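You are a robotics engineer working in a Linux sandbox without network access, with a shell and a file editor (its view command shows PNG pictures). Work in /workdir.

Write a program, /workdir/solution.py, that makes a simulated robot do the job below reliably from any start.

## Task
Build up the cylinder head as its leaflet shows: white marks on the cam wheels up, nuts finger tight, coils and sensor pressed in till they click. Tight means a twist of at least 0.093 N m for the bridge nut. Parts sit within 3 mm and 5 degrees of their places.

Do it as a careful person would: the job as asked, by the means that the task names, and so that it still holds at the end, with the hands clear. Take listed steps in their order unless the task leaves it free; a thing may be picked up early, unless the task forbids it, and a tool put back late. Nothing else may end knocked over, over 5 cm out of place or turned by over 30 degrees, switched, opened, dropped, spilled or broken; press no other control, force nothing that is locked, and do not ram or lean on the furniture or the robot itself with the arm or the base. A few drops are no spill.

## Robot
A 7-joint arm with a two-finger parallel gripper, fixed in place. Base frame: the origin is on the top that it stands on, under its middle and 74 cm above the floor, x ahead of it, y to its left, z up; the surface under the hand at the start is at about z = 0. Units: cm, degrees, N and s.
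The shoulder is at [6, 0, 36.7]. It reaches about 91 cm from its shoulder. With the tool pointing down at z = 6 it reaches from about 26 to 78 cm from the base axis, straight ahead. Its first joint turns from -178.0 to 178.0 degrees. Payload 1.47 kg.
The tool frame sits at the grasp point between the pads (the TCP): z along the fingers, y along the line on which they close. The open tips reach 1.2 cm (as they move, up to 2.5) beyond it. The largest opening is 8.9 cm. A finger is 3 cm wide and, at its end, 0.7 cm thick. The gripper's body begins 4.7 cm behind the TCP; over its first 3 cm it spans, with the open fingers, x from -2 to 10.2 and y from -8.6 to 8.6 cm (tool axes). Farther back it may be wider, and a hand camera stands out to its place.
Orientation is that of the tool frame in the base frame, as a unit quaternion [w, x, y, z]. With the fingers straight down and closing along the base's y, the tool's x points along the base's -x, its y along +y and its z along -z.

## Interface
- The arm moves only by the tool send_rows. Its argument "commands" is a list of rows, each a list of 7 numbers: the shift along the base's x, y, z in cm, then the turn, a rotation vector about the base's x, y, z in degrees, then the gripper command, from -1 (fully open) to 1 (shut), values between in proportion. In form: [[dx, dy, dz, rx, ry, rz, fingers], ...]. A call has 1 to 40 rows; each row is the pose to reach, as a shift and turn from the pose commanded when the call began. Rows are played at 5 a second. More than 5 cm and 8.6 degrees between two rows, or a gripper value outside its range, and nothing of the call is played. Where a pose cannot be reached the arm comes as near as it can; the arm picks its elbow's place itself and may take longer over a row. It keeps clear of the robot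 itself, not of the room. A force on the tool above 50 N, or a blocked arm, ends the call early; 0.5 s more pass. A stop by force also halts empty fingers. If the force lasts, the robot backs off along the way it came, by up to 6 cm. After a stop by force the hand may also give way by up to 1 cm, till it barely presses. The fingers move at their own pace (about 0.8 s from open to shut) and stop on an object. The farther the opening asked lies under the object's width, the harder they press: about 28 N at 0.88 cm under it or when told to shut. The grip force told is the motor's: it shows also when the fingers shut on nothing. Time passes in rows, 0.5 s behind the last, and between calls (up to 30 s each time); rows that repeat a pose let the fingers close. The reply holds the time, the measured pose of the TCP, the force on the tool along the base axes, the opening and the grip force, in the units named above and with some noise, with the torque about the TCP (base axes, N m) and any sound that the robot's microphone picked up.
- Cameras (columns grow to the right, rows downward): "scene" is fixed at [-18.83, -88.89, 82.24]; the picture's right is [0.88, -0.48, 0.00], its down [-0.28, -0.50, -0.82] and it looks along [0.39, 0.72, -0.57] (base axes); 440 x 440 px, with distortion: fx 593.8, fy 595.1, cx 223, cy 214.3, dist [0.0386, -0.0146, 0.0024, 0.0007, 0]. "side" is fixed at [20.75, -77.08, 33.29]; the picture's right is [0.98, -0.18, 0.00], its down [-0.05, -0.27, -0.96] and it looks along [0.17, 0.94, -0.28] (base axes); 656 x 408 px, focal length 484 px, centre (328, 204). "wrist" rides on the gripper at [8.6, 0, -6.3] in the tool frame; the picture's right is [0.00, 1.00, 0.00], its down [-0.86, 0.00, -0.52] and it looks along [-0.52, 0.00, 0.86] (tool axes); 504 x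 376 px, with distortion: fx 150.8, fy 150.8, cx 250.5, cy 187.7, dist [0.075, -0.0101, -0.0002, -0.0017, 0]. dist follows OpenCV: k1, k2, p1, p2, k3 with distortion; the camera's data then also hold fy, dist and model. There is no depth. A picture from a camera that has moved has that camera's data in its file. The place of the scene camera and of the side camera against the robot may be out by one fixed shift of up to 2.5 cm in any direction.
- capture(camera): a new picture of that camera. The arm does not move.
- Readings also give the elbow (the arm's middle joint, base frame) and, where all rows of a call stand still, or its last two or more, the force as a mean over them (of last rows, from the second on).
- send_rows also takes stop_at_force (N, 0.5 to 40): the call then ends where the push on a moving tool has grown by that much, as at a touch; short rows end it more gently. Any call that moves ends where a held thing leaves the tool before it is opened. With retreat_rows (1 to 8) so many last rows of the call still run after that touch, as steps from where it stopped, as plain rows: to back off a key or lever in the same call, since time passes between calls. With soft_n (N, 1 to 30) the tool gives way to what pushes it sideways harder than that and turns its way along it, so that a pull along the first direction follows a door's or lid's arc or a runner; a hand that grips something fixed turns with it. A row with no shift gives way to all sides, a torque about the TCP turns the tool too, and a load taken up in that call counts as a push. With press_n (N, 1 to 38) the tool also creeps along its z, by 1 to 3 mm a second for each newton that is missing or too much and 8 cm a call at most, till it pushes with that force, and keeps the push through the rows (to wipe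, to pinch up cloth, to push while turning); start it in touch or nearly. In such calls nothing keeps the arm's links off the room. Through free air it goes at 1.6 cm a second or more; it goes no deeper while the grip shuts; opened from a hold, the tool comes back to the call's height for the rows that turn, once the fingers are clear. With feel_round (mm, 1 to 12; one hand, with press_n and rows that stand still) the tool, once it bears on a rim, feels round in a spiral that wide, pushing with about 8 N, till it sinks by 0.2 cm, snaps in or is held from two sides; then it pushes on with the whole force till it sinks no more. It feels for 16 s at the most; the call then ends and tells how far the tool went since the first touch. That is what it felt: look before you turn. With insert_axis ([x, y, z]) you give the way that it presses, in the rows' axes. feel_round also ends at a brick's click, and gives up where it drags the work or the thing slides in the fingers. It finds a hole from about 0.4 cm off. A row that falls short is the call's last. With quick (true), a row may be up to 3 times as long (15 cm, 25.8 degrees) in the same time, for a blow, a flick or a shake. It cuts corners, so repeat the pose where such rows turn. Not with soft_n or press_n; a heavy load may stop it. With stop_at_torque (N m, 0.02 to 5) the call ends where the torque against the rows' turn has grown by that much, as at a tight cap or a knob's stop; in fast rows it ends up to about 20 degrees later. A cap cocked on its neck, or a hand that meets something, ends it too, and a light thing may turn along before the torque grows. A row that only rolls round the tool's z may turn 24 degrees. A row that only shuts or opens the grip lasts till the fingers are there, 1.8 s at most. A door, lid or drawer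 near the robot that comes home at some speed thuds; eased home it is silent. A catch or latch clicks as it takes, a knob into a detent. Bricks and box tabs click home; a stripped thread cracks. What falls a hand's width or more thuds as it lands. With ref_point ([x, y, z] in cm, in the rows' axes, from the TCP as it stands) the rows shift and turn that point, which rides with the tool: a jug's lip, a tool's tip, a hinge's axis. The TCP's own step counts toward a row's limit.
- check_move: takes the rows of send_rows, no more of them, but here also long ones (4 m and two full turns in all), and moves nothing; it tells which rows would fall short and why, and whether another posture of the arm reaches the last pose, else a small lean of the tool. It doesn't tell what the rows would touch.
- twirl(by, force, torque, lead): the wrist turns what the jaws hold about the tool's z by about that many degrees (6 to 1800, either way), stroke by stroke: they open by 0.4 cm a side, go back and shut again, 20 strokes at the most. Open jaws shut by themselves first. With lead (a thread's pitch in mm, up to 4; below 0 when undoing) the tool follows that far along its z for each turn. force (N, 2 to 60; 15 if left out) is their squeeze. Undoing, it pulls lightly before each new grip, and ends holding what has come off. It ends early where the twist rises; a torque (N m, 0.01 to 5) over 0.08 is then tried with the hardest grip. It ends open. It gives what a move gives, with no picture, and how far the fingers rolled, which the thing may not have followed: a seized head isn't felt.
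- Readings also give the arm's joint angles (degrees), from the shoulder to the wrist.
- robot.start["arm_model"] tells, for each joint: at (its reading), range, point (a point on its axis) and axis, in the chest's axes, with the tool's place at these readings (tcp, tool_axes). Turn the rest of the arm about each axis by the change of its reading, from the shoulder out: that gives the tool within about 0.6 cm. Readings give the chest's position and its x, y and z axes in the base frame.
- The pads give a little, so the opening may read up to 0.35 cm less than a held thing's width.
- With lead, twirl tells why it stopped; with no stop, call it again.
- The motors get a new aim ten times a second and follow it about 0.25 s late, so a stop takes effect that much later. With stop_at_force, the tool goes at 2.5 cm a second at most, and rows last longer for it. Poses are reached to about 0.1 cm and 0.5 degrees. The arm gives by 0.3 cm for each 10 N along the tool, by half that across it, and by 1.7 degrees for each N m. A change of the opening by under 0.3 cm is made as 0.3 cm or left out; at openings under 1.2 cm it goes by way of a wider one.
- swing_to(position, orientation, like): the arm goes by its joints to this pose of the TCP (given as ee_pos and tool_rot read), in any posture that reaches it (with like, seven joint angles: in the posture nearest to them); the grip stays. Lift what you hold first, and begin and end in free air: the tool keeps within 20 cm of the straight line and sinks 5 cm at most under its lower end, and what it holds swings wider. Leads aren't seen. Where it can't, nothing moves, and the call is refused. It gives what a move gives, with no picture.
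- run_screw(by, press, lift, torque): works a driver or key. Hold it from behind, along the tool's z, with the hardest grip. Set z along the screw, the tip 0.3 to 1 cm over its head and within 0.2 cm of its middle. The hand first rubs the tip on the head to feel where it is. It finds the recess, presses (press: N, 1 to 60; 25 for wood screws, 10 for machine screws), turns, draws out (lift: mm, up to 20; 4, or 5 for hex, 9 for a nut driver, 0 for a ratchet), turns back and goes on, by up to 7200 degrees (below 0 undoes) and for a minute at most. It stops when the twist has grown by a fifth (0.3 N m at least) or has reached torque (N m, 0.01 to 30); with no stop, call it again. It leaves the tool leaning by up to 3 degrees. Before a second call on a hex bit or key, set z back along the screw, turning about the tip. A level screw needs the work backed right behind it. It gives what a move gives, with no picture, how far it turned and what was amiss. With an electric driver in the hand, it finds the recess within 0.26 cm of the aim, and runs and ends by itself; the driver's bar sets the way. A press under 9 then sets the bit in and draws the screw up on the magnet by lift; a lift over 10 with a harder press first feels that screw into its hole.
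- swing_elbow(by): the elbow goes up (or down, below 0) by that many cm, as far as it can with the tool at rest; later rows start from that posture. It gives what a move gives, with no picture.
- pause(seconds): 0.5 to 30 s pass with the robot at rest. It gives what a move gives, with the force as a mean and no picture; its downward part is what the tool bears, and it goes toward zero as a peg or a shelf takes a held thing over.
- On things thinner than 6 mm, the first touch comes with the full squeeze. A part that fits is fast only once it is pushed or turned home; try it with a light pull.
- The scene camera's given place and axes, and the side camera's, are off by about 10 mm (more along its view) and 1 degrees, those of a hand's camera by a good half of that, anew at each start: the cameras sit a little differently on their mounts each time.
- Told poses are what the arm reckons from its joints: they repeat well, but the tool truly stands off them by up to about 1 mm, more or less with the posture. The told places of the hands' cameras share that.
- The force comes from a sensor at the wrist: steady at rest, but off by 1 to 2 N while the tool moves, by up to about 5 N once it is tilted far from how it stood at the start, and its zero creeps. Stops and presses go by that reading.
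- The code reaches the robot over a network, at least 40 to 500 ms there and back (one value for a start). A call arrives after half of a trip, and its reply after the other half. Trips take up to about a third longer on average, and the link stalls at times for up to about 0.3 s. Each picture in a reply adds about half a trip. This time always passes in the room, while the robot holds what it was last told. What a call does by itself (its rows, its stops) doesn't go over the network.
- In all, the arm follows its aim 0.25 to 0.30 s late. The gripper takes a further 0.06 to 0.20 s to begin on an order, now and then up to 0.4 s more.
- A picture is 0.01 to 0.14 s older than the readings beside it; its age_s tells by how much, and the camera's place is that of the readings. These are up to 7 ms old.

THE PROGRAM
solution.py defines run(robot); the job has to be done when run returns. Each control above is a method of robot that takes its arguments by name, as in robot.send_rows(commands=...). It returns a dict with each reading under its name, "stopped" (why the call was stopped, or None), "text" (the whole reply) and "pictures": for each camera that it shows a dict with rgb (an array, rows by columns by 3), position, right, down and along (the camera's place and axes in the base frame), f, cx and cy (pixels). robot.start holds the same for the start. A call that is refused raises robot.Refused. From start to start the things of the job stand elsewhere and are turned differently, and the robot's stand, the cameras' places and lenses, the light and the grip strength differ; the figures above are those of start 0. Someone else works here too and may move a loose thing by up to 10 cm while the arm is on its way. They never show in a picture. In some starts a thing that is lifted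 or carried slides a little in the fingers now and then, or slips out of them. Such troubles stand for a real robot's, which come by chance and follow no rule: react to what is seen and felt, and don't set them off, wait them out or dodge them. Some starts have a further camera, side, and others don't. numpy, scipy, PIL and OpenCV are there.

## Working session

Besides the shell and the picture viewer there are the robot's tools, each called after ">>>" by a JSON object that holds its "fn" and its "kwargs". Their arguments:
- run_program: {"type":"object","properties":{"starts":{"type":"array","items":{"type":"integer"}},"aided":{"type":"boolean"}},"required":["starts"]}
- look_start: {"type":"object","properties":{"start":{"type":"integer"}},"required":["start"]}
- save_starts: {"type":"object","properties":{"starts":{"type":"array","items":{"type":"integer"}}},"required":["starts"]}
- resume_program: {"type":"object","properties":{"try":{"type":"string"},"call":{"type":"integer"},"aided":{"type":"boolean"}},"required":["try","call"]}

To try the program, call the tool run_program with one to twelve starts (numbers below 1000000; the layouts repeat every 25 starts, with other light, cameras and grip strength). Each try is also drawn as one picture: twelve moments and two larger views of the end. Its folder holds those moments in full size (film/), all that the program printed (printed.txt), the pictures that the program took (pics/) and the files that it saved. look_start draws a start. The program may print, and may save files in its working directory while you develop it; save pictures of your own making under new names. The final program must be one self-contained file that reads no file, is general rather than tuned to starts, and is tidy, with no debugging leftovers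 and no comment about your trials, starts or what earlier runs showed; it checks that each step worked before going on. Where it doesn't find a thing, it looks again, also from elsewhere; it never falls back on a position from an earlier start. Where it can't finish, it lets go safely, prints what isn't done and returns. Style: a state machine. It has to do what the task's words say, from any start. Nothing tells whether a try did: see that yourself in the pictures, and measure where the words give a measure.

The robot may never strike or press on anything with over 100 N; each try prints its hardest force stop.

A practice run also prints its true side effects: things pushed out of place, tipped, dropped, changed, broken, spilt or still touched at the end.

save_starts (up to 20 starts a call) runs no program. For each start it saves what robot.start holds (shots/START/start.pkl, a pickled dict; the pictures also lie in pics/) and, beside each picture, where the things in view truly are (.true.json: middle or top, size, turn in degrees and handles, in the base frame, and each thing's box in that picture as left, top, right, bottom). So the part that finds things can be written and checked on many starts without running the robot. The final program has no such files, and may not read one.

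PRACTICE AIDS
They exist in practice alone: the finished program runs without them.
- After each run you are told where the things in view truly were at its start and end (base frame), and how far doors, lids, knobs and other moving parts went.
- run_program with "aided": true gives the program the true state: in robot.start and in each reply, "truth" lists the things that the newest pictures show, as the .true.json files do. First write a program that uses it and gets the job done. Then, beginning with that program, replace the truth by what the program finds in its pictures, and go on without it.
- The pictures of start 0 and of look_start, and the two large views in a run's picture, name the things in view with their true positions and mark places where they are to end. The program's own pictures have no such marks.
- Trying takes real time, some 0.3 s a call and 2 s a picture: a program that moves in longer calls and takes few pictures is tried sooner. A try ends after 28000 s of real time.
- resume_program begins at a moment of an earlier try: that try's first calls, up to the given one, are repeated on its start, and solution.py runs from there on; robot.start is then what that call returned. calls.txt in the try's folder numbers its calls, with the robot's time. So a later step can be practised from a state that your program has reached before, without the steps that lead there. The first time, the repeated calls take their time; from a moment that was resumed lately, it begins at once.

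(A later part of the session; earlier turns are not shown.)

```bash
cd /workdir; cat src/64_plans.py src/65_viewpoints.py src/70_arm.py
```

```text
# ---------------------------------------------------------------------------------------------------------
# Deciding how a part gets to its seat
# ---------------------------------------------------------------------------------------------------------

EASY_COST, STAGING_COST = 3.0, 1.5


@dataclass
class Transfer:
    """Picks a part up at one place and takes it to another: its seat or, to be gripped anew, a spot on the bench."""
    thing: Thing
    grip: Grip
    start: Place
    end: Place
    cost: float
    staging: bool = False


@dataclass
class Touch:
    """Sets the shut finger tips on a part and, for a drag, draws them along by `offset`."""
    thing: Thing
    tool: np.ndarray
    lane: Lane
    offset: np.ndarray
    way_out: Lane


def source_place(scene, thing, *ignored):
    lift = max(thing.rest.enclosed - thing.pose[2, 3], 0.0) + (2.2 if thing.kind in (INLET_CAM, EXHAUST_CAM) else 0.8)
    return Place(thing.kind, thing.pose, scene.obstacles(thing, *ignored), lift)


def seat_place(scene, seat, thing):
    return Place(seat.kind, moved(scene.head.pose @ seat.pose, seat.release * Z), scene.obstacles(thing),
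                 seat.entry - seat.release + 1.0)


def free_spots(scene, thing, near, count):
    """Spots of the bench in easy reach with room for the thing and the hand, the best first."""
    spots = scene.area.spots(2.5)
    radius = length(spots - SHOULDER * X)
    spots, radius = spots[(radius > 27) & (radius < 64)], radius[(radius > 27) & (radius < 64)]
    solids = scene.obstacles(thing) + STAND
    low = np.minimum(clearance(spots[:, None] + Z, 0.0, solids, 20), scene.area.depth(spots) - 2) - thing.kind.size
    high = clearance(spots[:, None] + 10 * Z, 0.0, solids, 20)
    scores = 0.5 * np.minimum(low, 6) + 0.2 * high - length(spots - near) / 25 - np.abs(radius - 44) / 10
    return spots[low > 1.5][apart(spots[low > 1.5], scores[low > 1.5], 9.0, count)]


def staging_places(scene, thing, near):
    """Places where the thing could be put down on the bench."""
    kind, obstacles = thing.kind, scene.obstacles(thing)
    rest = kind.rests[0]
    yaws = [0.0] if kind.is_round and rest.pose[2, 2] > 0.9 else np.arange(0.0, 360.0 if kind is not BRIDGE else 180.0, 45.0)
    for spot in free_spots(scene, thing, near, 4):
        centred = moved(rest.pose, -apply(rest.pose, kind.middle) * [1, 1, 0])
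        yield [Place(kind, moved(turn(Z, heading(spot - SHOULDER) + yaw) @ centred, spot), obstacles) for yaw in yaws]


def staged_transfer(scene, thing, start, grips, seat):
    """The best transfer, with one of the grips, to a spot from which the part can be taken to its seat (if any)."""
    fitting = [grip for grip in grips_of(thing.kind) if grip.fits]
    for places in staging_places(scene, thing, (thing.middle + scene.head.middle) / 2 * [1, 1, 0]):
        best = None
        for place in places:
            grip, cost = best_grip(start or place, place, grips, best.cost if best else np.inf)
            if grip and seat:
                cost = max(cost, best_grip(place, seat, fitting, best.cost if best else np.inf)[1])
            if cost < (best.cost if best else np.inf):
                best = Transfer(thing, grip, start, place, cost, True)
            if cost < EASY_COST:
                break
        if best:
            return replace(best, cost=best.cost + STAGING_COST)
    return None


def fingertip_poses(points):
    """Tool poses, upright and leaning every way, whose shut tips are just over one of the points."""
    lean, toward, roll = product([20.0, 35.0, 50.0], np.arange(0.0, 360.0, 30.0), [0.0, 90.0, 180.0, 270.0])
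    turns = np.r_[SPINS, turn(Z, toward) @ turn(Y, lean) @ turn(Z, roll)] @ POINTING_DOWN
    corners = apply(turns, lattice(BOTH * PAD_HALF_WIDTH, BOTH * 0.7, tip_reach(0.0)))
    lowest = corners[..., 2:] < corners[..., 2:].min(1, keepdims=True) + 0.01
    return moved(turns, points[:, None] + 0.4 * Z - (corners * lowest).sum(1) / lowest.sum(1)).reshape(-1, 4, 4)


def touches(scene, thing, points, offsets):
    """Ways to touch the thing at one of the points and to move on by one of the offsets, the best first."""
    place, tools = Place(thing.kind, thing.pose, scene.obstacles(thing)), fingertip_poses(points)
    costs = lean_cost(tools) + np.repeat(length(points - thing.middle), len(tools) // len(points)) / 6
    room = np.minimum(hand_room(moved(tools, -0.6 * Z), 0.0, place.obstacles + [BENCH]), hand_room(tools, 0.0, place.own) + 1.0)
    free = np.flatnonzero(room > 0)
    free = free[np.argsort(costs[free])[:150]]
    if not len(free):
        return
    joints, posture_costs = best_postures(tools[free], place.obstacles + [BENCH])
    costs = costs[free] + posture_costs + 0.5 * np.maximum(1 - room[free], 0)
    for k in np.argsort(costs)[:min(np.isfinite(costs).sum(), 30)]:
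        tool = tools[free[k]]
        lane = place.lane(tool, joints[k], 0.0, NO_LOAD)
        for offset in offsets if lane else ():
            line = along([tool, moved(tool, offset)], 1.0)
            track = follow(joints[k], line[::2]) if hand_room(line, 0.0, place.obstacles).min() > 0 else None
            if track is not None and arm_room(track, place.obstacles + [BENCH]).min() > 0:
                way_out = Place(thing.kind, moved(thing.pose, offset), place.obstacles).lane(line[-1], track[-1], 0.0, NO_LOAD)
                if way_out:
                    yield Touch(thing, tool, lane, offset, way_out)


def drag(scene, thing):
    """A way to draw the thing along the bench to where it has more room round it, or None."""
    solids, centres = scene.obstacles(thing) + STAND, apply(thing.pose, thing.kind.balls[:, :3])
    offsets = np.r_[ring(4.0, 0, 16), ring(7.0, 0, 16)]
    poses = moved(thing.pose, np.r_[[0 * X], offsets])
    middles = apply(poses, thing.kind.middle)
    radius = length((middles - SHOULDER)[:, :2])
    freedom = (sum(clearance(middles[:, None] + height * Z, 0.0, solids, 9.0) for height in (1, 8))
               - np.maximum(26 - radius, 0) - 2 * np.maximum(radius - 66, 0))
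    swept = ball_room(moved(thing.pose, offsets * spread(0, 1, 0.125)[:, None, None]), thing.kind.balls, solids)
    allowed = (swept.min(0) > np.minimum(swept[0], 0.3) - 0.15) & (scene.area.depth(middles[1:]) > thing.kind.size + 2)
    gains = np.where(allowed, freedom[1:] - freedom[0], 0.0)
    tops = centres + thing.kind.balls[:, 3:] * Z
    points = tops[apart(tops, tops[:, 2] - 0.01 * length(tops - thing.middle), 1.8, 9)]
    return next(touches(scene, thing, points, offsets[np.argsort(-gains)[:min(np.sum(gains > 1), 6)]]), None)


def plan_for(scene, seat, staged):
    """The next step toward filling the seat: a Transfer, a Touch, or None. `staged` parts were put down to be regripped."""
    grips, end = grips_of(seat.kind), seat_place(scene, seat, None)
    fitting = [grip for grip in grips if grip.fits]
    parts = sorted(scene.parts(seat.kind), key=lambda thing: (thing not in staged, abs(length(thing.middle - SHOULDER * X) - 42)))
    starts, best = {thing: source_place(scene, thing) for thing in parts}, None
    for thing, start in starts.items():
        grip, cost = best_grip(start, end, fitting, best.cost if best else np.inf)
        best = Transfer(thing, grip, start, end, cost) if grip else best
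        if grip and (cost < EASY_COST or thing in staged):
            return best
    for thing, start in starts.items():
        if not best or best.cost > EASY_COST + STAGING_COST:
            detour = staged_transfer(scene, thing, start, grips, end)
            best = detour if detour and (not best or detour.cost < best.cost) else best
        if best:
            return best
    for thing in parts:
        for other in scene.loose:
            if (not best and other is not thing and other.kind in SECTIONS
                    and ball_room(thing.pose, thing.kind.balls, other.solids) < 5
                    and any(map(source_place(scene, thing, other).way, grips))):
                best = staged_transfer(scene, other, source_place(scene, other), grips_of(other.kind), None)
    return best or next(filter(None, (drag(scene, thing) for thing in parts)), None)


# ---------------------------------------------------------------------------------------------------------
# Choosing where to look from
# ---------------------------------------------------------------------------------------------------------

def viewpoints(places, yaws, obstacles):
    """Postures that have room, with the tool pointing down over the places and turned by each of the yaws."""
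    tools = moved(turn(Z, np.asarray(yaws, float)) @ POINTING_DOWN, places[:, None]).reshape(-1, 4, 4)
    tools = tools[hand_room(tools, FULL_GAP, obstacles) > SWING_MARGIN]
    if not len(tools):
        return np.zeros((0, 7))
    joints, costs = best_postures(tools, obstacles, tries=2)
    return joints[(costs < 1.5) & (arm_room(joints, obstacles) > 1.0)]


def sight(camera, points, blockers):
    """How well a camera at that pose would show the points: 1 from 30 cm straight above, 0 if not at all."""
    local, rays = apply(inverse(camera), points), points - camera[:3, 3]
    framed = (np.abs(local[:, 0]) < 1.3 * local[:, 2]) & (local[:, 1] > -local[:, 2]) & (local[:, 1] < 0.2 * local[:, 2])
    quality = framed * np.minimum(30 / length(rays), 1.3) ** 2 * np.sqrt(np.clip(-unit(rays)[:, 2], 0, 1))
    quality[framed] *= ~hidden(camera[:3, 3], points[framed], blockers)
    return quality


def covering_postures(choices, points, blockers, views, most):
    """Picks the postures from which the points show best, as far as the views so far leave something to see."""
    sights = np.array([sight(tool_pose(joints) @ CAMERA_MOUNT, points, blockers) for joints in choices])
    unseen = np.exp(-sum((sight(view.pose, points, blockers) for view in views), np.zeros(len(points))))
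    chosen = []
    while len(chosen) < min(most, len(choices)):
        gains = (1 - np.exp(-sights)) @ unseen ** 2
        gains[chosen] = 0
        if gains.max() <= 0:
            break
        chosen.append(int(np.argmax(gains)))
        unseen = unseen * np.exp(-sights[chosen[-1]])
    return choices[chosen]


def tour(start, stops):
    """The postures in an order that keeps the swings short."""
    left, order = list(stops), [start]
    while left:
        order.append(left.pop(int(np.argmin(joint_distance(np.array(left), order[-1])))))
    return order[1:]


# ---------------------------------------------------------------------------------------------------------
# Driving the arm
# ---------------------------------------------------------------------------------------------------------

class Setback(Exception):
    """A step did not work out; the job goes on from what is seen and felt then."""


class Arm:
    """Moves the tool to poses in the base frame and keeps the newest readings."""

    def __init__(self, robot):
        self.robot, self.trail, self.clicked = robot, [], False
        self.read(robot.start)
        self.opening = FULL_GAP if self.gap > FULL_GAP - 0.3 else self.gap
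        self.camera = Camera(inverse(self.pose) @ camera_pose(robot.start["pictures"]["wrist"]))

    def read(self, reply):
        w, x, y, z = reply["tool_rot"]
        self.pose = shift(*reply["ee_pos"])
        self.pose[:3, :3] = Rotation.from_quat([x, y, z, w]).as_matrix()
        self.joints, self.force = np.array(reply["joint angles"], float), np.array(reply["ft_force"], float)
        self.gap, self.stopped = reply["finger_gap"], reply.get("stopped")
        self.clicked |= bool(re.search(r"heard.*(snap|click)", reply.get("text", "")))

    def call(self, control, **arguments):
        """Runs one of the robot's controls; tells whether it ran to its end."""
        try:
            self.read(getattr(self.robot, control)(**arguments))
        except self.robot.Refused as refusal:
            raise Setback(f"{control} was refused: {refusal}") from None
        return not self.stopped

    def rows(self, stops, step, turn_step=8.0):
        poses = []
        for start, end in zip([self.pose, *stops], stops):
            count = max(length(end[:3, 3] - start[:3, 3]) / step, length(turn_between(start, end)) / turn_step, 1)
            poses += list(blend(start, end, spread(0, 1, 1 / count)[1:]))
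        fingers = float(np.clip(1 - self.opening / 4.46, -1, 1))
        return [[*map(float, pose[:3, 3] - self.pose[:3, 3]), *map(float, turn_between(self.pose, pose)), fingers]
                for pose in poses]

    def line(self, *stops, step=2.5, **options):
        """Goes straight from stop to stop, by `step` a row; tells whether nothing stopped it."""
        for stop in stops:
            rows = self.rows([stop], step)
            while len(rows) > 40:
                if not self.call("send_rows", commands=rows[:36], **options):
                    return False
                rows = self.rows([stop], step)
            if not self.call("send_rows", commands=rows, **options):
                return False
        return True

    def go(self, *stops, step=2.5):
        if not self.line(*stops, step=step):
            raise Setback(f"the arm was stopped: {self.stopped}")

    def feel(self, *stops, force=5.0, step=0.2):
        """Goes slowly through the stops till it touches something; tells whether it did."""
        return not self.line(*stops, step=step, stop_at_force=force)

    def descend(self, *stops):
        """Goes through the stops with care, and keeps the way back."""
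        for stop in stops:
            self.trail.append(self.pose)
            if self.feel(stop, force=8, step=0.5):
                raise Setback(f"the hand was stopped on its way down: {self.stopped}")

    def retreat(self):
        """Goes back up the way that was kept."""
        while self.trail:
            stop = self.trail.pop()
            self.go(stop, step=0.8 if length(stop[:3, 3] - self.pose[:3, 3]) < 5 else 2.0)

    def reaches(self, stops):
        rows = self.rows(stops, 4.5)
        return not self.robot.check_move(commands=rows[::-1][::len(rows) // 40 + 1][::-1]).get("would fall short")

    def stand(self, rows=1, **options):
        return self.call("send_rows", commands=self.rows([self.pose], 1.0) * rows, **options)

    def set_fingers(self, opening):
        if opening != self.opening:
            self.opening = opening
            self.stand(2)

    def rest(self, seconds=0.5):
        self.call("pause", seconds=seconds)

    def align(self, target, tolerance=0.03):
        """Goes to a pose in free air and takes out what the arm is off by."""
        for _ in range(3):
            self.go(target, step=1.5)
            self.rest()
            if length(self.pose[:3, 3] - target[:3, 3]) < tolerance and length(turn_between(self.pose, target)) < 0.2:
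                break

    def look(self):
        self.rest()
        return View(self.robot.capture(camera="wrist")["pictures"]["wrist"], self.camera, self.gap)

    def hop(self, joints):
        tool = tool_pose(joints)
        x, y, z, w = map(float, Rotation.from_matrix(tool[:3, :3]).as_quat())
        return self.call("swing_to", position=tool[:3, 3].tolist(), orientation=[w, x, y, z], like=joints.tolist())

    def swing(self, goal, obstacles, load=NO_LOAD):
        """Goes to a posture by hops short enough that the robot keeps to the planned path."""
        barred = []
        for _ in range(16):
            path = swing_path(self.joints, goal, self.gap, load, obstacles, barred)
            if path is None:
                break
            start, hops = self.joints, np.ceil(joint_distance(self.joints, path[0]) / 65 + 1e-6)
            try:
                arrived = self.hop(start + (path[0] - start) / hops)
            except Setback:
                barred.append(np.array([start, path[0]]))
                continue
            if not arrived:
                raise Setback(f"the arm was stopped: {self.stopped}")
            if len(path) == hops == 1:
                return
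        raise Setback("no free path was found for the arm")
```

```bash
cd /workdir; cat src/80_job.py; cat dev/log.py
```

```text
# ---------------------------------------------------------------------------------------------------------
# The job
# ---------------------------------------------------------------------------------------------------------

NUT_TORQUE, NUT_PITCH = 0.125, 1.25
TRIES_PER_SEAT = 12


class State(Enum):
    SURVEY = auto()      # find the head and everything else, and measure the camera's mounting
    CHOOSE = auto()      # decide on the next step
    SEARCH = auto()      # look for things that are not where they were
    DRAG = auto()        # draw a part out to where it can be gripped
    PICK = auto()        # grip a part and lift it
    CARRY = auto()       # take it over its seat or over a free spot
    SET_DOWN = auto()    # put it on the bench to grip it anew
    INSERT = auto()      # lower it into its seat
    TIGHTEN = auto()     # run a nut down and tighten it
    PRESS = auto()       # press a part home with the finger tips
    CHECK = auto()       # see that the part sits as it should
    RECOVER = auto()     # get clear after a setback
    FINISH = auto()      # clear the hand and report
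    DONE = auto()


class Job:
    def __init__(self, robot):
        self.arm, self.scene = Arm(robot), None
        self.seat = self.plan = self.way = self.grip = self.lost_at = None
        self.staged, self.search_views = [], []
        self.setbacks = self.misfits = self.presses = 0
        self.unchecked = self.tight = False

    def run(self, state=State.SURVEY):
        while state is not State.DONE:
            log_state(self, state)
            try:
                state = getattr(self, state.name.lower())()
            except Setback as setback:
                print(f"{state.name.lower()}: {setback}")
                self.setbacks += 1
                state = State.RECOVER if self.setbacks <= TRIES_PER_SEAT else State.FINISH

    # ----- looking round -----

    def visit(self, stops, obstacles):
        views = []
        for joints in tour(self.arm.joints, stops):
            try:
                self.arm.swing(joints, obstacles)
            except Setback:
                if self.arm.stopped:
                    raise
                continue
            views.append(self.arm.look())
        return views

    def look_over(self, area, known, most):
        """New views of an area of the bench, chosen to add most to the known ones."""
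        blockers, points = STAND + self.scene.solids(*self.scene.loose), area.spots(3.5) + 1.5 * Z
        points = points[(clearance(points[:, None], 0.0, blockers) > 0) & (length(points - SHOULDER * X) < 88)]
        azimuth, radius = product(np.arange(-135.0, 136, 15), [30.0, 42, 54, 64])
        places = apply(turn(Z, azimuth) @ shift(radius, 0, 22), 0 * X) + SHOULDER * X
        places = places[length(places[:, None, :2] - points[:, :2]).min(1) < 16]
        obstacles = self.scene.swing_obstacles() + [box((-150, 150), (-150, 150), (-5, 15))]
        choices = viewpoints(places, np.arange(0, 360, 60), obstacles)
        return self.visit(covering_postures(choices, points, blockers, known, most), obstacles)

    def look_at_head(self):
        obstacles, stops = self.scene.obstacles() + [box((-150, 150), (-150, 150), (-5, 14.5))], []
        for yaw, side, height in zip(np.arange(0.0, 360, 45), [6, 6, -6, -6] * 2, [18.5, 24] * 4):
            places = apply(shift(*self.scene.head.pose[:3, 3]) @ turn(Z, yaw), lattice([-5, -9, -1], [side, 0, -side], height))
            stops += list(viewpoints(places, [yaw], obstacles)[:1])
        return self.visit(stops, obstacles)

    def survey(self):
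        arm, unknown = self.arm, [box((-150, 150), (-150, 150), (-5, 28))]
        arm.go(moved(arm.pose, max(35 - arm.pose[2, 3], 0) * Z))
        azimuths = np.arange(-105.0, 106, 30) + 10 * self.setbacks
        tools = moved(turn(Z, azimuths) @ shift(43, 0, 34) @ turn(Z, -90.0 + 60 * self.setbacks) @ POINTING_DOWN, SHOULDER * X)
        joints, costs = best_postures(tools, unknown)
        views = self.visit(sorted(joints[np.isfinite(costs)], key=lambda q: q[0] + q[2]), unknown)
        arm.camera.balance(views)
        evidence = Evidence(views, list(STAND))
        area = bench_area(evidence)
        leaflets = find(LEAFLET, evidence, area)
        evidence.cover([solid for leaflet in leaflets for solid in leaflet.solids])
        heads = find(HEAD, evidence, area)
        if not heads or not leaflets:
            raise Setback("the head or its leaflet was not found")
        scene = self.scene = Scene(heads[0], leaflets[0], area)
        views += self.look_at_head()
        blockers = STAND + scene.leaflet.solids
        scene.head = (find(HEAD, Evidence(views, list(blockers)), Area([scene.head.middle], 12)) or heads)[0]
        share = calibrate(scene.head, views, blockers)
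        log("head", share, scene.head.pose[:2, 3], heading(scene.head.pose[:3, 0]), arm.camera.correction[:3, 3], turn_between(np.eye(4), arm.camera.correction))
        if share < 0.45:
            self.scene = None
            raise Setback("the head could not be measured")
        fit_resting(scene.leaflet, views, STAND + scene.head.solids)
        scene.area = bench_area(Evidence(views, STAND + scene.solids()))
        views += self.look_over(scene.area, views, 10)
        scene.find_missing(views, scene.area)
        log_scene(self, views)
        self.search_views = views
        return State.CHOOSE

    def search(self):
        """Looks round the spot where something went missing or, failing that, over the whole bench."""
        scene, spots = self.scene, self.scene.area.spots(2.0)
        near = spots[length(spots - self.lost_at * [1, 1, 0]) < 17] if self.lost_at is not None else spots[:0]
        area = Area(near, 1.0) if len(near) > 8 else scene.area
        self.arm.set_fingers(FULL_GAP)
        if area is scene.area:
            self.setbacks += 3
            views = self.look_over(area, self.search_views, 14)
            self.search_views = self.search_views + views
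        else:
            views = self.look_over(area, [], 5)
        self.lost_at = None
        for thing in scene.gone(views):
            log("  gone", thing.kind.name, thing.middle)
            scene.lose(thing)
        scene.find_missing(views, area)
        log_scene(self, views)
        if area is scene.area:
            scene.mistaken = []
        return State.CHOOSE if self.setbacks <= TRIES_PER_SEAT else State.FINISH

    def give_up_on(self, thing, reason):
        """Has a loose thing looked for anew."""
        self.scene.lose(thing)
        self.lost_at = thing.middle
        raise Setback(f"the {thing.kind.name} {reason}")

    def confirm(self, thing, views):
        """Measures a part that is about to be touched."""
        solids = STAND + self.scene.solids(thing)
        log_before = thing.middle
        edges = fit_resting(thing, views, solids, 1.2) or 0.0
        colours = Evidence(views, solids).agreement(thing.kind.marks, thing.pose[None])[0]
        log("  confirm", edges, colours, thing.middle, thing.middle - log_before, log_truth(self, thing))
        if edges < 0.3 or colours < 0.4:
            self.scene.mistaken.append(thing)
            self.give_up_on(thing, "is not where it was")

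    def locate_seat(self, views):
        """The head's pose as the views show it round the seat, or None if they do not bear it out."""
        scene, head = self.scene, self.scene.assembly()
        held = placed(self.seat.kind.solids, views[-1].tool @ inverse(self.grip.tool)) if self.grip else []
        blockers = STAND + scene.solids(scene.head, *scene.fitted.values()) + held
        edges = fit_edges(head, views, [0.25, 0.25, 0.2, 0, 0, 0.3], shift(*(head.pose @ self.seat.pose)[:3, 3]), blockers)
        log("  head", edges, (head.pose @ self.seat.pose - scene.head.pose @ self.seat.pose)[:3, 3], log_truth(self, scene.head))
        return head.pose if (edges or 0.0) > 0.3 else None

    # ----- deciding -----

    def choose(self):
        self.seat = next((seat for seat in SEATS if seat not in self.scene.fitted), None)
        if self.seat is None:
            return State.FINISH
        if self.lost_at is not None or not self.scene.parts(self.seat.kind):
            return State.SEARCH
        self.plan = plan_for(self.scene, self.seat, self.staged)
        if self.plan is None:
            self.setbacks += 2
            self.give_up_on(self.scene.parts(self.seat.kind)[0], "cannot be taken to its seat")
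        log_plan(self)
        return State.PICK if isinstance(self.plan, Transfer) else State.DRAG

    # ----- taking parts -----

    def arrive(self, lane, tool, load=NO_LOAD):
        """Swings to the top of a lane; tells whether the arm can go down it to the tool pose."""
        self.arm.swing(lane.joints, self.scene.swing_obstacles(), load)
        return self.arm.reaches([*lane.stops[::-1], tool])

    def approach(self, thing, lane, tool):
        """Goes down the lane to just short of a part. Returns the tool pose that suits where the part is seen
        to be, and the views of it."""
        held_as, views = inverse(thing.pose) @ tool, [self.arm.look()]
        self.confirm(thing, views)
        for other in self.scene.gone(views) if not self.setbacks else ():
            if length(other.middle - thing.middle) < 16 + other.kind.size:
                self.lost_at = other.middle
                raise Setback(f"the {other.kind.name} seems to have been moved")
        tool, planned = thing.pose @ held_as, tool
        if length(tool[:3, 3] - planned[:3, 3]) > 1.0 or length(turn_between(tool, planned)) > 10:
            raise Setback(f"the {thing.kind.name} lies differently")
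        self.arm.descend(*lane.stops[-2::-1], moved(tool, 3.0 * unit(lane.stops[0][:3, 3] - planned[:3, 3])))
        views.append(self.arm.look())
        self.confirm(thing, views)
        return thing.pose @ held_as, views

    def drag(self):
        arm, touch = self.arm, self.plan
        arm.set_fingers(0.0)
        if not self.arrive(touch.lane, touch.tool):
            raise Setback(f"the {touch.thing.kind.name} is out of reach")
        tool, _ = self.approach(touch.thing, touch.lane, touch.tool)
        arm.descend(tool)
        if not arm.feel(moved(tool, -1.0 * Z), force=3, step=0.1):
            self.give_up_on(touch.thing, "was not felt")
        log("  touch", arm.pose[:3, 3] - tool[:3, 3], arm.force)
        arm.line(moved(arm.pose, touch.offset), step=0.3, press_n=6, insert_axis=[0, 0, -1])
        log("  dragged", arm.pose[:3, 3] - tool[:3, 3], arm.force, arm.stopped)
        arm.trail = touch.way_out.stops[::-1]
        self.give_up_on(touch.thing, "was drawn out, to be gripped")

    def pick(self):
        arm, plan, thing = self.arm, self.plan, self.plan.thing
        while True:
            way = plan.start.way(plan.grip)
            if way is None:
                plan.grip.cost += 1.0
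                raise Setback(f"the {thing.kind.name} is out of reach")
            arm.set_fingers(way.opening)
            if self.arrive(way.empty, way.tool):
                break
            plan.start.reject(plan.grip)
        tool, views = self.approach(thing, way.empty, way.tool)
        tool = moved(tool, max(0.1 - hand_room(tool, way.opening, [BENCH]), 0) * Z)
        arm.align(moved(tool, 2.0 * unit(way.empty.stops[0][:3, 3] - way.tool[:3, 3])))
        if arm.feel(tool, force=4, step=0.25):
            if length(arm.pose[:3, 3] - tool[:3, 3]) > 0.35:
                plan.grip.cost += 0.5
                self.give_up_on(thing, "has something in the fingers' way")
            arm.go(moved(arm.pose, 0.12 * Z))
        arm.set_fingers(0.0)
        log("  shut", arm.gap, plan.grip.width, arm.pose[:3, 3] - tool[:3, 3], arm.force)
        if abs(arm.gap + 0.05 - plan.grip.width) > 0.4:
            arm.set_fingers(way.opening)
            plan.grip.cost += 0.5
            self.give_up_on(thing, "was not gripped as planned")
        views.append(arm.look())
        self.scene.loose.remove(thing)
        held = Thing(thing.kind, thing.pose @ inverse(plan.start.pose) @ way.part)
        self.grip = replace(plan.grip, tool=inverse(pose_as_gripped(held, views, STAND + self.scene.solids())) @ views[-1].tool)
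        log_hand(self, views[-1], "ref")
        self.misfits, arm.clicked, carried_by = 0, False, arm.pose[:3, 3] - way.tool[:3, 3]
        arm.trail = [moved(stop, carried_by * [1, 1, 0]) for stop in way.loaded.stops[::-1]]
        arm.retreat()
        return State.CARRY

    def look_at_grip(self):
        """Brings the held part's pose in the fingers up to date, and returns the view that shows it."""
        view, kind = self.arm.look(), self.plan.thing.kind
        if self.arm.gap < self.grip.width - 0.8:
            raise Setback(f"the {kind.name} slipped out")
        log_hand(self, view, "now")
        self.grip = replace(self.grip, tool=inverse(pose_in_fingers(Thing(kind, view.tool @ inverse(self.grip.tool)), view)) @ view.tool)
        return view

    def carry(self):
        arm, plan, thing = self.arm, self.plan, self.plan.thing
        self.look_at_grip()
        error = inverse(plan.grip.tool) @ self.grip.tool
        if length(error[:3, 3]) > 0.45 or length(turn_between(np.eye(4), error)) > 5:
            plan.grip = replace(self.grip, fits=can_fit(thing.kind, self.grip.tool))
        for _ in range(6):
            if not plan.end.way(plan.grip) or not plan.staging and (not plan.grip.fits or self.misfits > 2):
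                thing.pose = arm.pose @ inverse(self.grip.tool)
                detour = staged_transfer(self.scene, thing, None, [plan.grip], None)
                if detour is None:
                    break
                plan.end, plan.staging = detour.end, True
            self.way = plan.end.way(plan.grip)
            if self.arrive(self.way.loaded, self.way.tool, load_of(thing.kind, self.grip)):
                return State.SET_DOWN if plan.staging else State.INSERT
            plan.end.reject(plan.grip)
        raise Setback(f"no place was found for the {thing.kind.name}")

    # ----- putting parts down and in -----

    def let_go(self):
        """Opens the fingers and leaves by the empty hand's lane."""
        arm, self.grip = self.arm, None
        off = (arm.pose[:3, 3] - self.way.tool[:3, 3]) * [1, 1, 0]
        arm.trail = [moved(stop, off) for stop in self.way.empty.stops[::-1]]
        arm.set_fingers(self.way.opening)

    def leave_in_seat(self):
        self.let_go()
        self.plan.thing.pose = self.scene.head.pose @ self.seat.pose
        self.scene.fitted[self.seat], self.unchecked, self.presses = self.plan.thing, True, 0
        self.arm.retreat()

    def set_down(self):
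        arm, way, thing = self.arm, self.way, self.plan.thing
        arm.descend(*[moved(stop, 1.0 * Z) for stop in way.loaded.stops[-2::-1]])
        self.look_at_grip()
        goal = way.part @ self.grip.tool
        goal = moved(goal, max(-0.3 - hand_room(goal, way.opening, [BENCH]), 0) * Z)
        arm.align(moved(goal, 1.0 * Z))
        if arm.feel(moved(goal, -0.6 * Z), force=3, step=0.12) and arm.pose[2, 3] > goal[2, 3] + 0.7:
            self.plan.end.ways[self.plan.grip], self.lost_at = None, way.part[:3, 3]
            raise Setback("the spot for setting the part down is taken")
        log("  down", arm.pose[:3, 3] - goal[:3, 3], arm.stopped)
        self.let_go()
        thing.pose, thing.rest = way.part, thing.kind.rests[0]
        self.scene.loose.append(thing)
        self.staged.append(thing)
        self.setbacks += 1
        arm.retreat()
        return State.CHOOSE

    def insert(self):
        arm, way, seat, scene = self.arm, self.way, self.seat, self.scene
        self.misfits += 1
        views = [self.look_at_grip()]
        self.locate_seat(views)
        arm.descend(*way.loaded.stops[-2::-1])
        views.append(self.look_at_grip())
        head = self.locate_seat(views)
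        goal = (scene.head.pose if head is None else head) @ inverse(scene.head.pose) @ way.part @ self.grip.tool
        arm.align(moved(goal, (seat.entry - seat.release + 0.5) * Z))

        def height():
            return arm.pose[2, 3] - goal[2, 3]

        touched = arm.feel(moved(goal, (0.0 if seat.kind is TAPPET else -0.6) * Z), force=4, step=0.15)
        log("  lowered", touched, height(), arm.force, arm.gap)
        for options in ({}, {"feel_round": 5}):
            if height() > 0.4 and arm.gap > self.grip.width - 0.8 and seat.kind is not NUT:
                arm.stand(6, press_n=8, insert_axis=[0, 0, -1], **options)
                log("  pressed", options, height(), arm.pose[:2, 3] - goal[:2, 3], arm.force, arm.stopped)
        if height() > 0.45 or arm.gap < self.grip.width - 0.8 or not touched and seat.kind is not TAPPET:
            arm.trail.append(moved(arm.pose, 2.0 * Z))
            raise Setback(f"the {seat.kind.name} did not go in")
        if seat.kind is NUT:
            return State.TIGHTEN
        self.leave_in_seat()
        return State.PRESS if seat.clicks and not arm.clicked else State.CHECK

    def tighten(self):
        arm, start = self.arm, self.arm.pose
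        self.tight = False
        try:
            for _ in range(7):
                arm.call("twirl", by=720, lead=NUT_PITCH, torque=NUT_TORQUE)
                log("  twirl", arm.pose[:3, 3] - start[:3, 3], arm.joints[6], arm.gap, arm.stopped, log_tail(self))
                if arm.stopped:
                    self.tight = "twist" in arm.stopped
                    break
        finally:
            self.leave_in_seat()
        return State.CHECK

    def press(self):
        arm, seat, thing = self.arm, self.seat, self.scene.fitted[self.seat]
        self.presses += 1
        top = apply(thing.pose, (np.max(thing.kind.balls[:, 2] + thing.kind.balls[:, 3]) + seat.release) * Z)
        arm.set_fingers(0.0)
        for touch in itertools.islice(touches(self.scene, thing, top[None], [0 * X]), 5):
            if self.arrive(touch.lane, touch.tool):
                break
        else:
            raise Setback(f"the {thing.kind.name} is out of reach")
        arm.descend(*touch.lane.stops[-2::-1], moved(touch.tool, 1.5 * Z))
        if arm.feel(moved(touch.tool, -1.5 * Z), force=3, step=0.1):
            log("  top", arm.pose[2, 3] - touch.tool[2, 3], arm.force)
            for force in (18, 32, None) if seat.clicks else (10,):
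                if not arm.clicked:
                    arm.line(moved(arm.pose, -2.2 * Z), step=0.1, **({"stop_at_force": force} if force else {}))
                    log("  push", force, arm.pose[:3, 3] - touch.tool[:3, 3], arm.force, arm.clicked)
        arm.retreat()
        return State.CHECK

    def check(self):
        scene, seat, thing = self.scene, self.seat, self.scene.fitted[self.seat]
        views = [self.arm.look()]
        head = self.locate_seat(views)
        seen = Thing(thing.kind, (scene.head.pose if head is None else head) @ seat.pose)
        frame, roll = seen.pose, 10 * (thing.kind in (INLET_CAM, EXHAUST_CAM))
        edges = fit_edges(seen, views, [0.05 + roll / 50, 0.05, 0.7, roll, 0, 0], frame, STAND + scene.solids(thing))
        log("  check", edges, (inverse(frame) @ seen.pose)[:3, 3], turn_between(np.eye(4), inverse(frame) @ seen.pose), log_truth(self, thing))
        self.setbacks, self.staged, self.unchecked = 0, [], False
        return State.CHOOSE

    def recover(self):
        arm = self.arm
        if self.grip:
            arm.rest(1.0)
            if arm.gap < self.grip.width - 0.8:
                self.grip, self.lost_at = None, arm.pose[:3, 3]
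        arm.retreat()
        if self.scene is None:
            return State.SURVEY
        return State.CARRY if self.grip else State.CHECK if self.unchecked else State.CHOOSE

    def finish(self):
        arm = self.arm
        with suppress(Setback):
            arm.retreat()
            if self.grip:
                self.misfits = np.inf
                self.carry()
                self.set_down()
        with suppress(Setback):
            if self.grip:
                arm.trail.append(arm.pose)
                arm.feel(moved(arm.pose, -arm.pose[2, 3] * Z), step=0.3)
                arm.set_fingers(self.grip.width + WIDE)
            arm.retreat()
            arm.go(moved(arm.pose, max(30 - arm.pose[2, 3], 0) * Z))
        left = [seat.kind.name for seat in SEATS if not self.scene or seat not in self.scene.fitted]
        print("Not fitted: " + ", ".join(left) if left else "The cylinder head is built up.")
        return State.DONE


def run(robot):
    Job(robot).run()


import pickle, time, os, copy
def fmt(a):
    if isinstance(a,np.ndarray): return '['+' '.join(f'{x:.2f}' if abs(x)<20 else f'{x:.1f}' for x in a.ravel())+']'
    return f'{a:.2f}' if isinstance(a,(float,np.floating)) else str(a)
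import builtins, resource
def log(*a):
    with open('log.txt','a') as f: builtins.print(*map(fmt,a),file=f)
def print(*a): log('!',*a); builtins.print(*a,flush=True)
def log_tail(job): return ' '.join(l for l in job.arm.robot.last['text'].split('\n') if 'rolled' in l)[:150]
def log_truth(job,thing):
    T=[t for t in job.arm.robot.truth if thing.kind.name.split()[-1] in t['name'] and 'board' not in t['name'] and 'rack' not in t['name'] and 'tray' not in t['name'] and not (thing.kind is BRIDGE and 'nut' in t['name']) and not('camshaft' in t['name'] and thing.kind.name!=t['name'])]
    if not T: return ''
    mid=thing.middle if thing.kind is not HEAD else apply(thing.pose,[1.7,0,6.25])
    t=min(T,key=lambda t:length(t['centre']-mid)); return 'T'+fmt(t['centre']-mid)
class Counting:
    def __init__(s,robot): s.r=robot; s.n=0; s.t=0; s.pics=0; s.Refused=robot.Refused; s.start=robot.start; s.last=robot.start; s.truth=[]; s.truths={}
    def __getattr__(s,name):
        def f(**kw):
            s.n+=1; r=getattr(s.r,name)(**kw); s.t=r.get('time_s',s.t)
            if 'ee_pos' in r: s.last=r
            if name=='capture' and r.get('truth'):
                s.truth=r['truth']; s.truth=s.truth['things'] if isinstance(s.truth,dict) and 'things' in s.truth else s.truth
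                with open('truth.pkl','ab') as g: pickle.dump((s.n,s.truth),g)
            if 'heard' in r.get('text',''): log('   ',[l for l in r['text'].split('\n') if 'heard' in l],name,s.n)
            if r.get('stopped') and not kw.get('stop_at_force') and name!='twirl' or 'left' in (r.get('stopped') or ''): log('    stopped',name,s.n,r['stopped'][:150],np.array(r.get('ee_pos')),r.get('finger_gap'))
            if name=='check_move' and r.get('would fall short'): log('    check_move:',r['text'][:260].replace('\n',' '))
            return r
        return f
def pack(v): return dict(rgb=v.rgb,told=v.told,focal=v.focal,centre=v.centre,lens=v.lens,gap=v.gap)
_init=View.__init__
def _view(s,picture,camera,gap): _init(s,picture,camera,gap); s.gap=gap
View.__init__=_view
def things_of(sc): 
    f=lambda t:(t.kind.name,t.pose,t.score,t.kind.rests.index(t.rest) if t.rest else 0)
    return dict(head=f(sc.head),leaflet=f(sc.leaflet),loose=[f(t) for t in sc.loose],fitted={SEATS.index(s):f(t) for s,t in sc.fitted.items()},area=sc.area.hull.points[sc.area.hull.vertices])
def snapshot(job,**more):
    c=job.arm.camera; return dict(scene=things_of(job.scene),mount=c.mount,correction=c.correction,gains=c.gains,opening=job.arm.opening,**more)
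def log_state(job,state):
    r=job.arm.robot; log(f'{state.name} #{r.n} t{r.t:.0f} cpu{time.process_time():.0f} m{resource.getrusage(0).ru_maxrss//1024}')
    if state is State.CHOOSE: pickle.dump(snapshot(job,lost=job.lost_at),open(f'state{r.n}.pkl','wb'))
def log_scene(job,views):
    sc=job.scene; log('  scene',len(views),' '.join(f"{k.name[:3]}:{min([t.score for t in sc.parts(k)]+[1]):.2f}"+(f'(-{sc.missing(k)})' if sc.missing(k) else '') for k in STOCK))
    pickle.dump(snapshot(job,views=[pack(v) for v in views]),open(f'views{job.arm.robot.n}.pkl','wb'))
def log_plan(job):
    p=job.plan; lean=lambda T:round(angle_between(T[:3,2],-Z))
    if isinstance(p,Touch): log('  plan drag',p.thing.kind.name,p.thing.middle,p.offset,lean(p.tool)); return
    log('  plan',SEATS.index(job.seat),p.thing.kind.name,p.thing.middle,'STAGE' if p.staging else '',p.cost,'w',p.grip.width,'lean',lean(p.start.way(p.grip).tool),lean(p.end.way(p.grip).tool))
def log_hand(job,view,tag):
    kind=job.plan.thing.kind; frame=view.tool@shift(z=1.5); out=[]; prior=view.tool@inverse(job.grip.tool)
    for reach in ([0.05,0.05,0,0,0,0],[0.7,0.08,0.7,1,10,.5]):
        h=Thing(kind,prior); e=fit_edges(h,[view],reach,frame); d=inverse(frame)@h.pose@inverse(prior)@frame
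        out+=[e]+([d[:3,3],turn_between(np.eye(4),d)[1]] if reach[2] else [])
    log('  hand',tag,job.arm.robot.n,*out,job.arm.gap,log_truth(job,Thing(kind,prior)))
    pickle.dump(snapshot(job,kind=kind.name,grip=job.grip.tool,width=job.grip.width,gap=job.arm.gap),open(f'hand{job.arm.robot.n}.pkl','wb'))
ALL={k.name:k for k in (HEAD,LEAFLET,*STOCK)}
def restore(D):
    f=lambda n,p,sc,r:Thing(ALL[n],p,ALL[n].rests[r],sc); S=D['scene']; area=Area(S['area']); area.inset=1.0
    sc=Scene(f(*S['head']),f(*S['leaflet']),area); sc.loose=[f(*t) for t in S['loose']]; sc.fitted={SEATS[k]:f(*t) for k,t in S['fitted'].items()}
    return sc,Camera(D['mount'],D['correction'],D['gains'])
RESUME=None
def run(robot):
    robot=Counting(robot)
    if RESUME is None: return guarded(Job(robot),State.SURVEY)
    D=pickle.load(open(RESUME,'rb')); robot.n=int(RESUME.split('state')[-1][:-4])
    robot.start=dict(robot.r.pause(seconds=.5)); robot.start['pictures']=robot.r.capture(camera='wrist')['pictures']; robot.n+=2
    job=Job(robot); job.scene,job.arm.camera=restore(D); job.arm.opening=D['opening']; job.lost_at=D['lost']
    guarded(job,State.CHOOSE)
def guarded(job,state):
    try: job.run(state)
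    except Exception:
        import traceback; log(traceback.format_exc()); raise
```

```bash
cd /workdir; ls runs; cat dev/vis.py
```

```text
003_start0
004_start0
005_start1
005_start2
006_start0
006_start1
006_start10
006_start11
006_start2
006_start3
006_start4
006_start5
006_start6
006_start7
006_start8
006_start9
007_start0
008_start0
009_start0
010_start0
011_start0
011_start9
012_start0
013_start12
013_start13
013_start14
013_start15
013_start16
013_start17
013_start18
013_start19
013_start20
013_start21
013_start22
013_start23
014_start10
014_start24
015_start14
015_start26
015_start27
015_start32
015_start37
016_start0
017_start0
017_start1
017_start2
017_start3
017_start4
017_start5
017_start6
017_start7
017_start8
017_start9
018_start1
import sys,pickle,time,json,glob
sys.path.insert(0,'/workdir'); sys.path.insert(0,'/workdir/dev')
from core import *
import core
from geo import sheet, pk
np.set_printoptions(linewidth=200,suppress=True,precision=2)
def draw(view,things,scale=2,crop=None,colour=(255,0,0),blockers=(),size=None):
    pts=[]
    for t in things:
        sh=t.kind; eye=apply(inverse(t.pose),view.eye)
        P=np.concatenate([s.edges(eye,0.55*sh.grain)[0] for s in sh.outlines]); P=P[~hidden(eye,P,[s.grown(-.02) for s in sh.solids])]
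        P=apply(t.pose,P); P=P[view.sees(P,blockers)]; pts.append(view.pixels(view.local(P)))
    uv=np.concatenate(pts) if pts else np.zeros((0,2)); im=view.rgb; o=np.zeros(2)
    if crop is not None and len(uv):
        mid=(uv.min(0)+uv.max(0))/2; h=int(max(np.ptp(uv,axis=0).max()/2+crop,16)); o=np.round(mid-h).astype(int)
        im=cv2.copyMakeBorder(im,400,400,400,400,0)[o[1]+400:o[1]+400+2*h,o[0]+400:o[0]+400+2*h]
        if size: scale=size/(2*h)
    elif crop is not None: return np.zeros((size or 50,size or 50,3),np.uint8)
    im=np.ascontiguousarray(cv2.resize(im,None,fx=scale,fy=scale,interpolation=cv2.INTER_CUBIC))
    for p in (uv-o+.5)*scale-.5: cv2.circle(im,(int(round(p[0]*4)),int(round(p[1]*4))),4,colour,-1,cv2.LINE_AA,2)
    return im
def truth(s):
    T={}
    for f in sorted(glob.glob(f'/workdir/shots/{s%25}/pics/*.true.json')):
        for t in json.load(open(f))['things']: T[(t['name'],tuple(t['centre']))]=t
    return list(T.values())

def survey(s):
    f=glob.glob(f'/workdir/runs/0*_start{s}/survey.pkl')[0]; cam=Camera(CAMERA_MOUNT)
    st=pickle.load(open(f'/workdir/shots/{s}/start.pkl','rb'))
    w,x,y,z=st['tool_rot']; T=shift(*st['ee_pos']); T[:3,:3]=Rotation.from_quat([x,y,z,w]).as_matrix()
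    cam.mount=inverse(T)@camera_pose(st['pictures']['wrist'])
    V=[View(p,cam,8.9) for p in pickle.load(open(f,'rb'))]; cam.balance(V); return V
PAL=np.array([(90,50,20),(255,220,0),(130,130,130),(-50,-50,0),(-80,-80,60),(125,125,125),(255,0,0),(0,200,255),(0,255,0),(255,120,255)])/255
def false(v): return np.clip(np.einsum('chw,ck->hwk',np.array([v.colours[c] for c in Colour],float),PAL),0,255).astype(np.uint8)
KINDS={k.name:k for k in (HEAD,LEAFLET,RACK,TRAY,BOARD,INLET_CAM,EXHAUST_CAM,TAPPET,BRIDGE,NUT,COIL,SENSOR)}
def load(s):
    V=survey2(s) if glob.glob(f'/workdir/runs/0*_start{s}/survey2.pkl') else survey(s); T,c,a=pickle.load(open(f'/workdir/dev/inv{s}.pkl','rb')); V[0].camera.correction=c
    return V,[Thing(KINDS[n],p,KINDS[n].rests[r],sc) for n,p,sc,r in T],Area(a)
def mosaic(V,things,area=None,res=.18,z=1.5,marks=(),lim=None):
    lo,hi=(area.hull.min_bound-3,area.hull.max_bound+3) if lim is None else map(np.array,lim)
    xs=np.arange(hi[0],lo[0],-res); ys=np.arange(hi[1],lo[1],-res); P=lattice(xs,ys,z)
    best=np.zeros(len(P)); im=np.zeros((len(P),3)); big=STAND[:1]+STAND[3:]+[t.solids[0] for t in things if t.kind is LEAFLET]
    for v in V:
        d=P-v.eye; w=(-d[:,2]/length(d))**2/length(d); uv=v.pixels(v.local(P)); ok=v.inside(uv); c,r=(uv*ok[:,None]).astype(int).T
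        w=w*ok*(length(d)<v.depths(v.hand+big)[r//2,c//2]); m=w>best; best[m]=w[m]
        g=110/np.median(v.rgb[...,1][v.colours[Colour.BENCH]>200]) if (v.colours[Colour.BENCH]>200).any() else 1
        im[m]=sample(v.rgb,uv[m])*g
    im=np.ascontiguousarray(np.clip(im,0,255).reshape(len(xs),len(ys),3).astype(np.uint8))
    px=lambda p:np.stack([(hi[1]-p[...,1])/res,(hi[0]-p[...,0])/res],-1).astype(np.int32)
    if area is not None: cv2.polylines(im,[px(area.hull.points[area.hull.vertices])],True,(0,255,0),1)
    for t in things:
        B=t.kind.balls; pts=(apply(t.pose,B[:,:3])[:,None]+ring(1,0,12)*(B[:,3,None,None]+.3)).reshape(-1,3)
        cv2.polylines(im,[cv2.convexHull(px(pts))],True,(0,255,255),1); cv2.putText(im,f'{t.kind.name[0]}{t.score*100:.0f}',tuple(px(t.middle)+[8,0]),0,.36,(255,255,0),1)
    for m in marks: cv2.drawMarker(im,tuple(px(np.array(m))),(255,0,0),1,7,1)
    return im
def views_from(D):
    cam=Camera(D['mount']); V=[]
    for d in D['views']:
        p=dict(rgb=d['rgb'],position=d['told'][:3,3],right=d['told'][:3,0],down=d['told'][:3,1],along=d['told'][:3,2],f=d['focal'][0],fy=d['focal'][1],cx=d['centre'][0],cy=d['centre'][1],dist=d['lens'])
        V.append(View(p,cam,d.get('gap',8.9)))
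    cam.balance(V[:8]); return V
def survey2(s): return views_from(pickle.load(open(sorted(glob.glob(f'/workdir/runs/0*_start{s}/survey2.pkl'))[-1],'rb')))
def head_truth(s):
    h=[t for t in truth(s) if t['name']=='cylinder head'][0]; return shift(*h['centre'][:2],0)@turn(Z,h['yaw'])@shift(-1.7)
def restore(D):
    f=lambda n,p,sc,r:Thing(KINDS[n],p,KINDS[n].rests[r],sc); S=D['scene']; area=Area(S['area']); area.inset=1.0
    sc=Scene(f(*S['head']),f(*S['leaflet']),area); sc.loose=[f(*t) for t in S['loose']]; sc.fitted={SEATS[k]:f(*t) for k,t in S['fitted'].items()}
    return sc,Camera(D['mount'],D['correction'],D['gains'])
def unpack(d,cam):
    p=dict(rgb=d['rgb'],position=d['told'][:3,3],right=d['told'][:3,0],down=d['told'][:3,1],along=d['told'][:3,2],f=d['focal'][0],fy=d['focal'][1],cx=d['centre'][0],cy=d['centre'][1],dist=d['lens'])
    return View(p,cam,d.get('gap',8.9))
def captures(run): return [int(l.split()[0]) for l in open(f'/workdir/runs/{run}/calls.txt') if l.split()[-1]=='capture']
def pic(run,n,cam,gap=8.9):
    from PIL import Image
    fs=sorted(glob.glob(f'/workdir/runs/{run}/pics/*_wrist.json'),key=lambda f:int(f.split('/')[-1].split('_')[0]))[1:]
    f=fs[captures(run).index(n)][:-5]
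    p=json.load(open(f+'.json')); p['rgb']=np.array(Image.open(f+'.png').convert('RGB')); return View(p,cam,gap)
```

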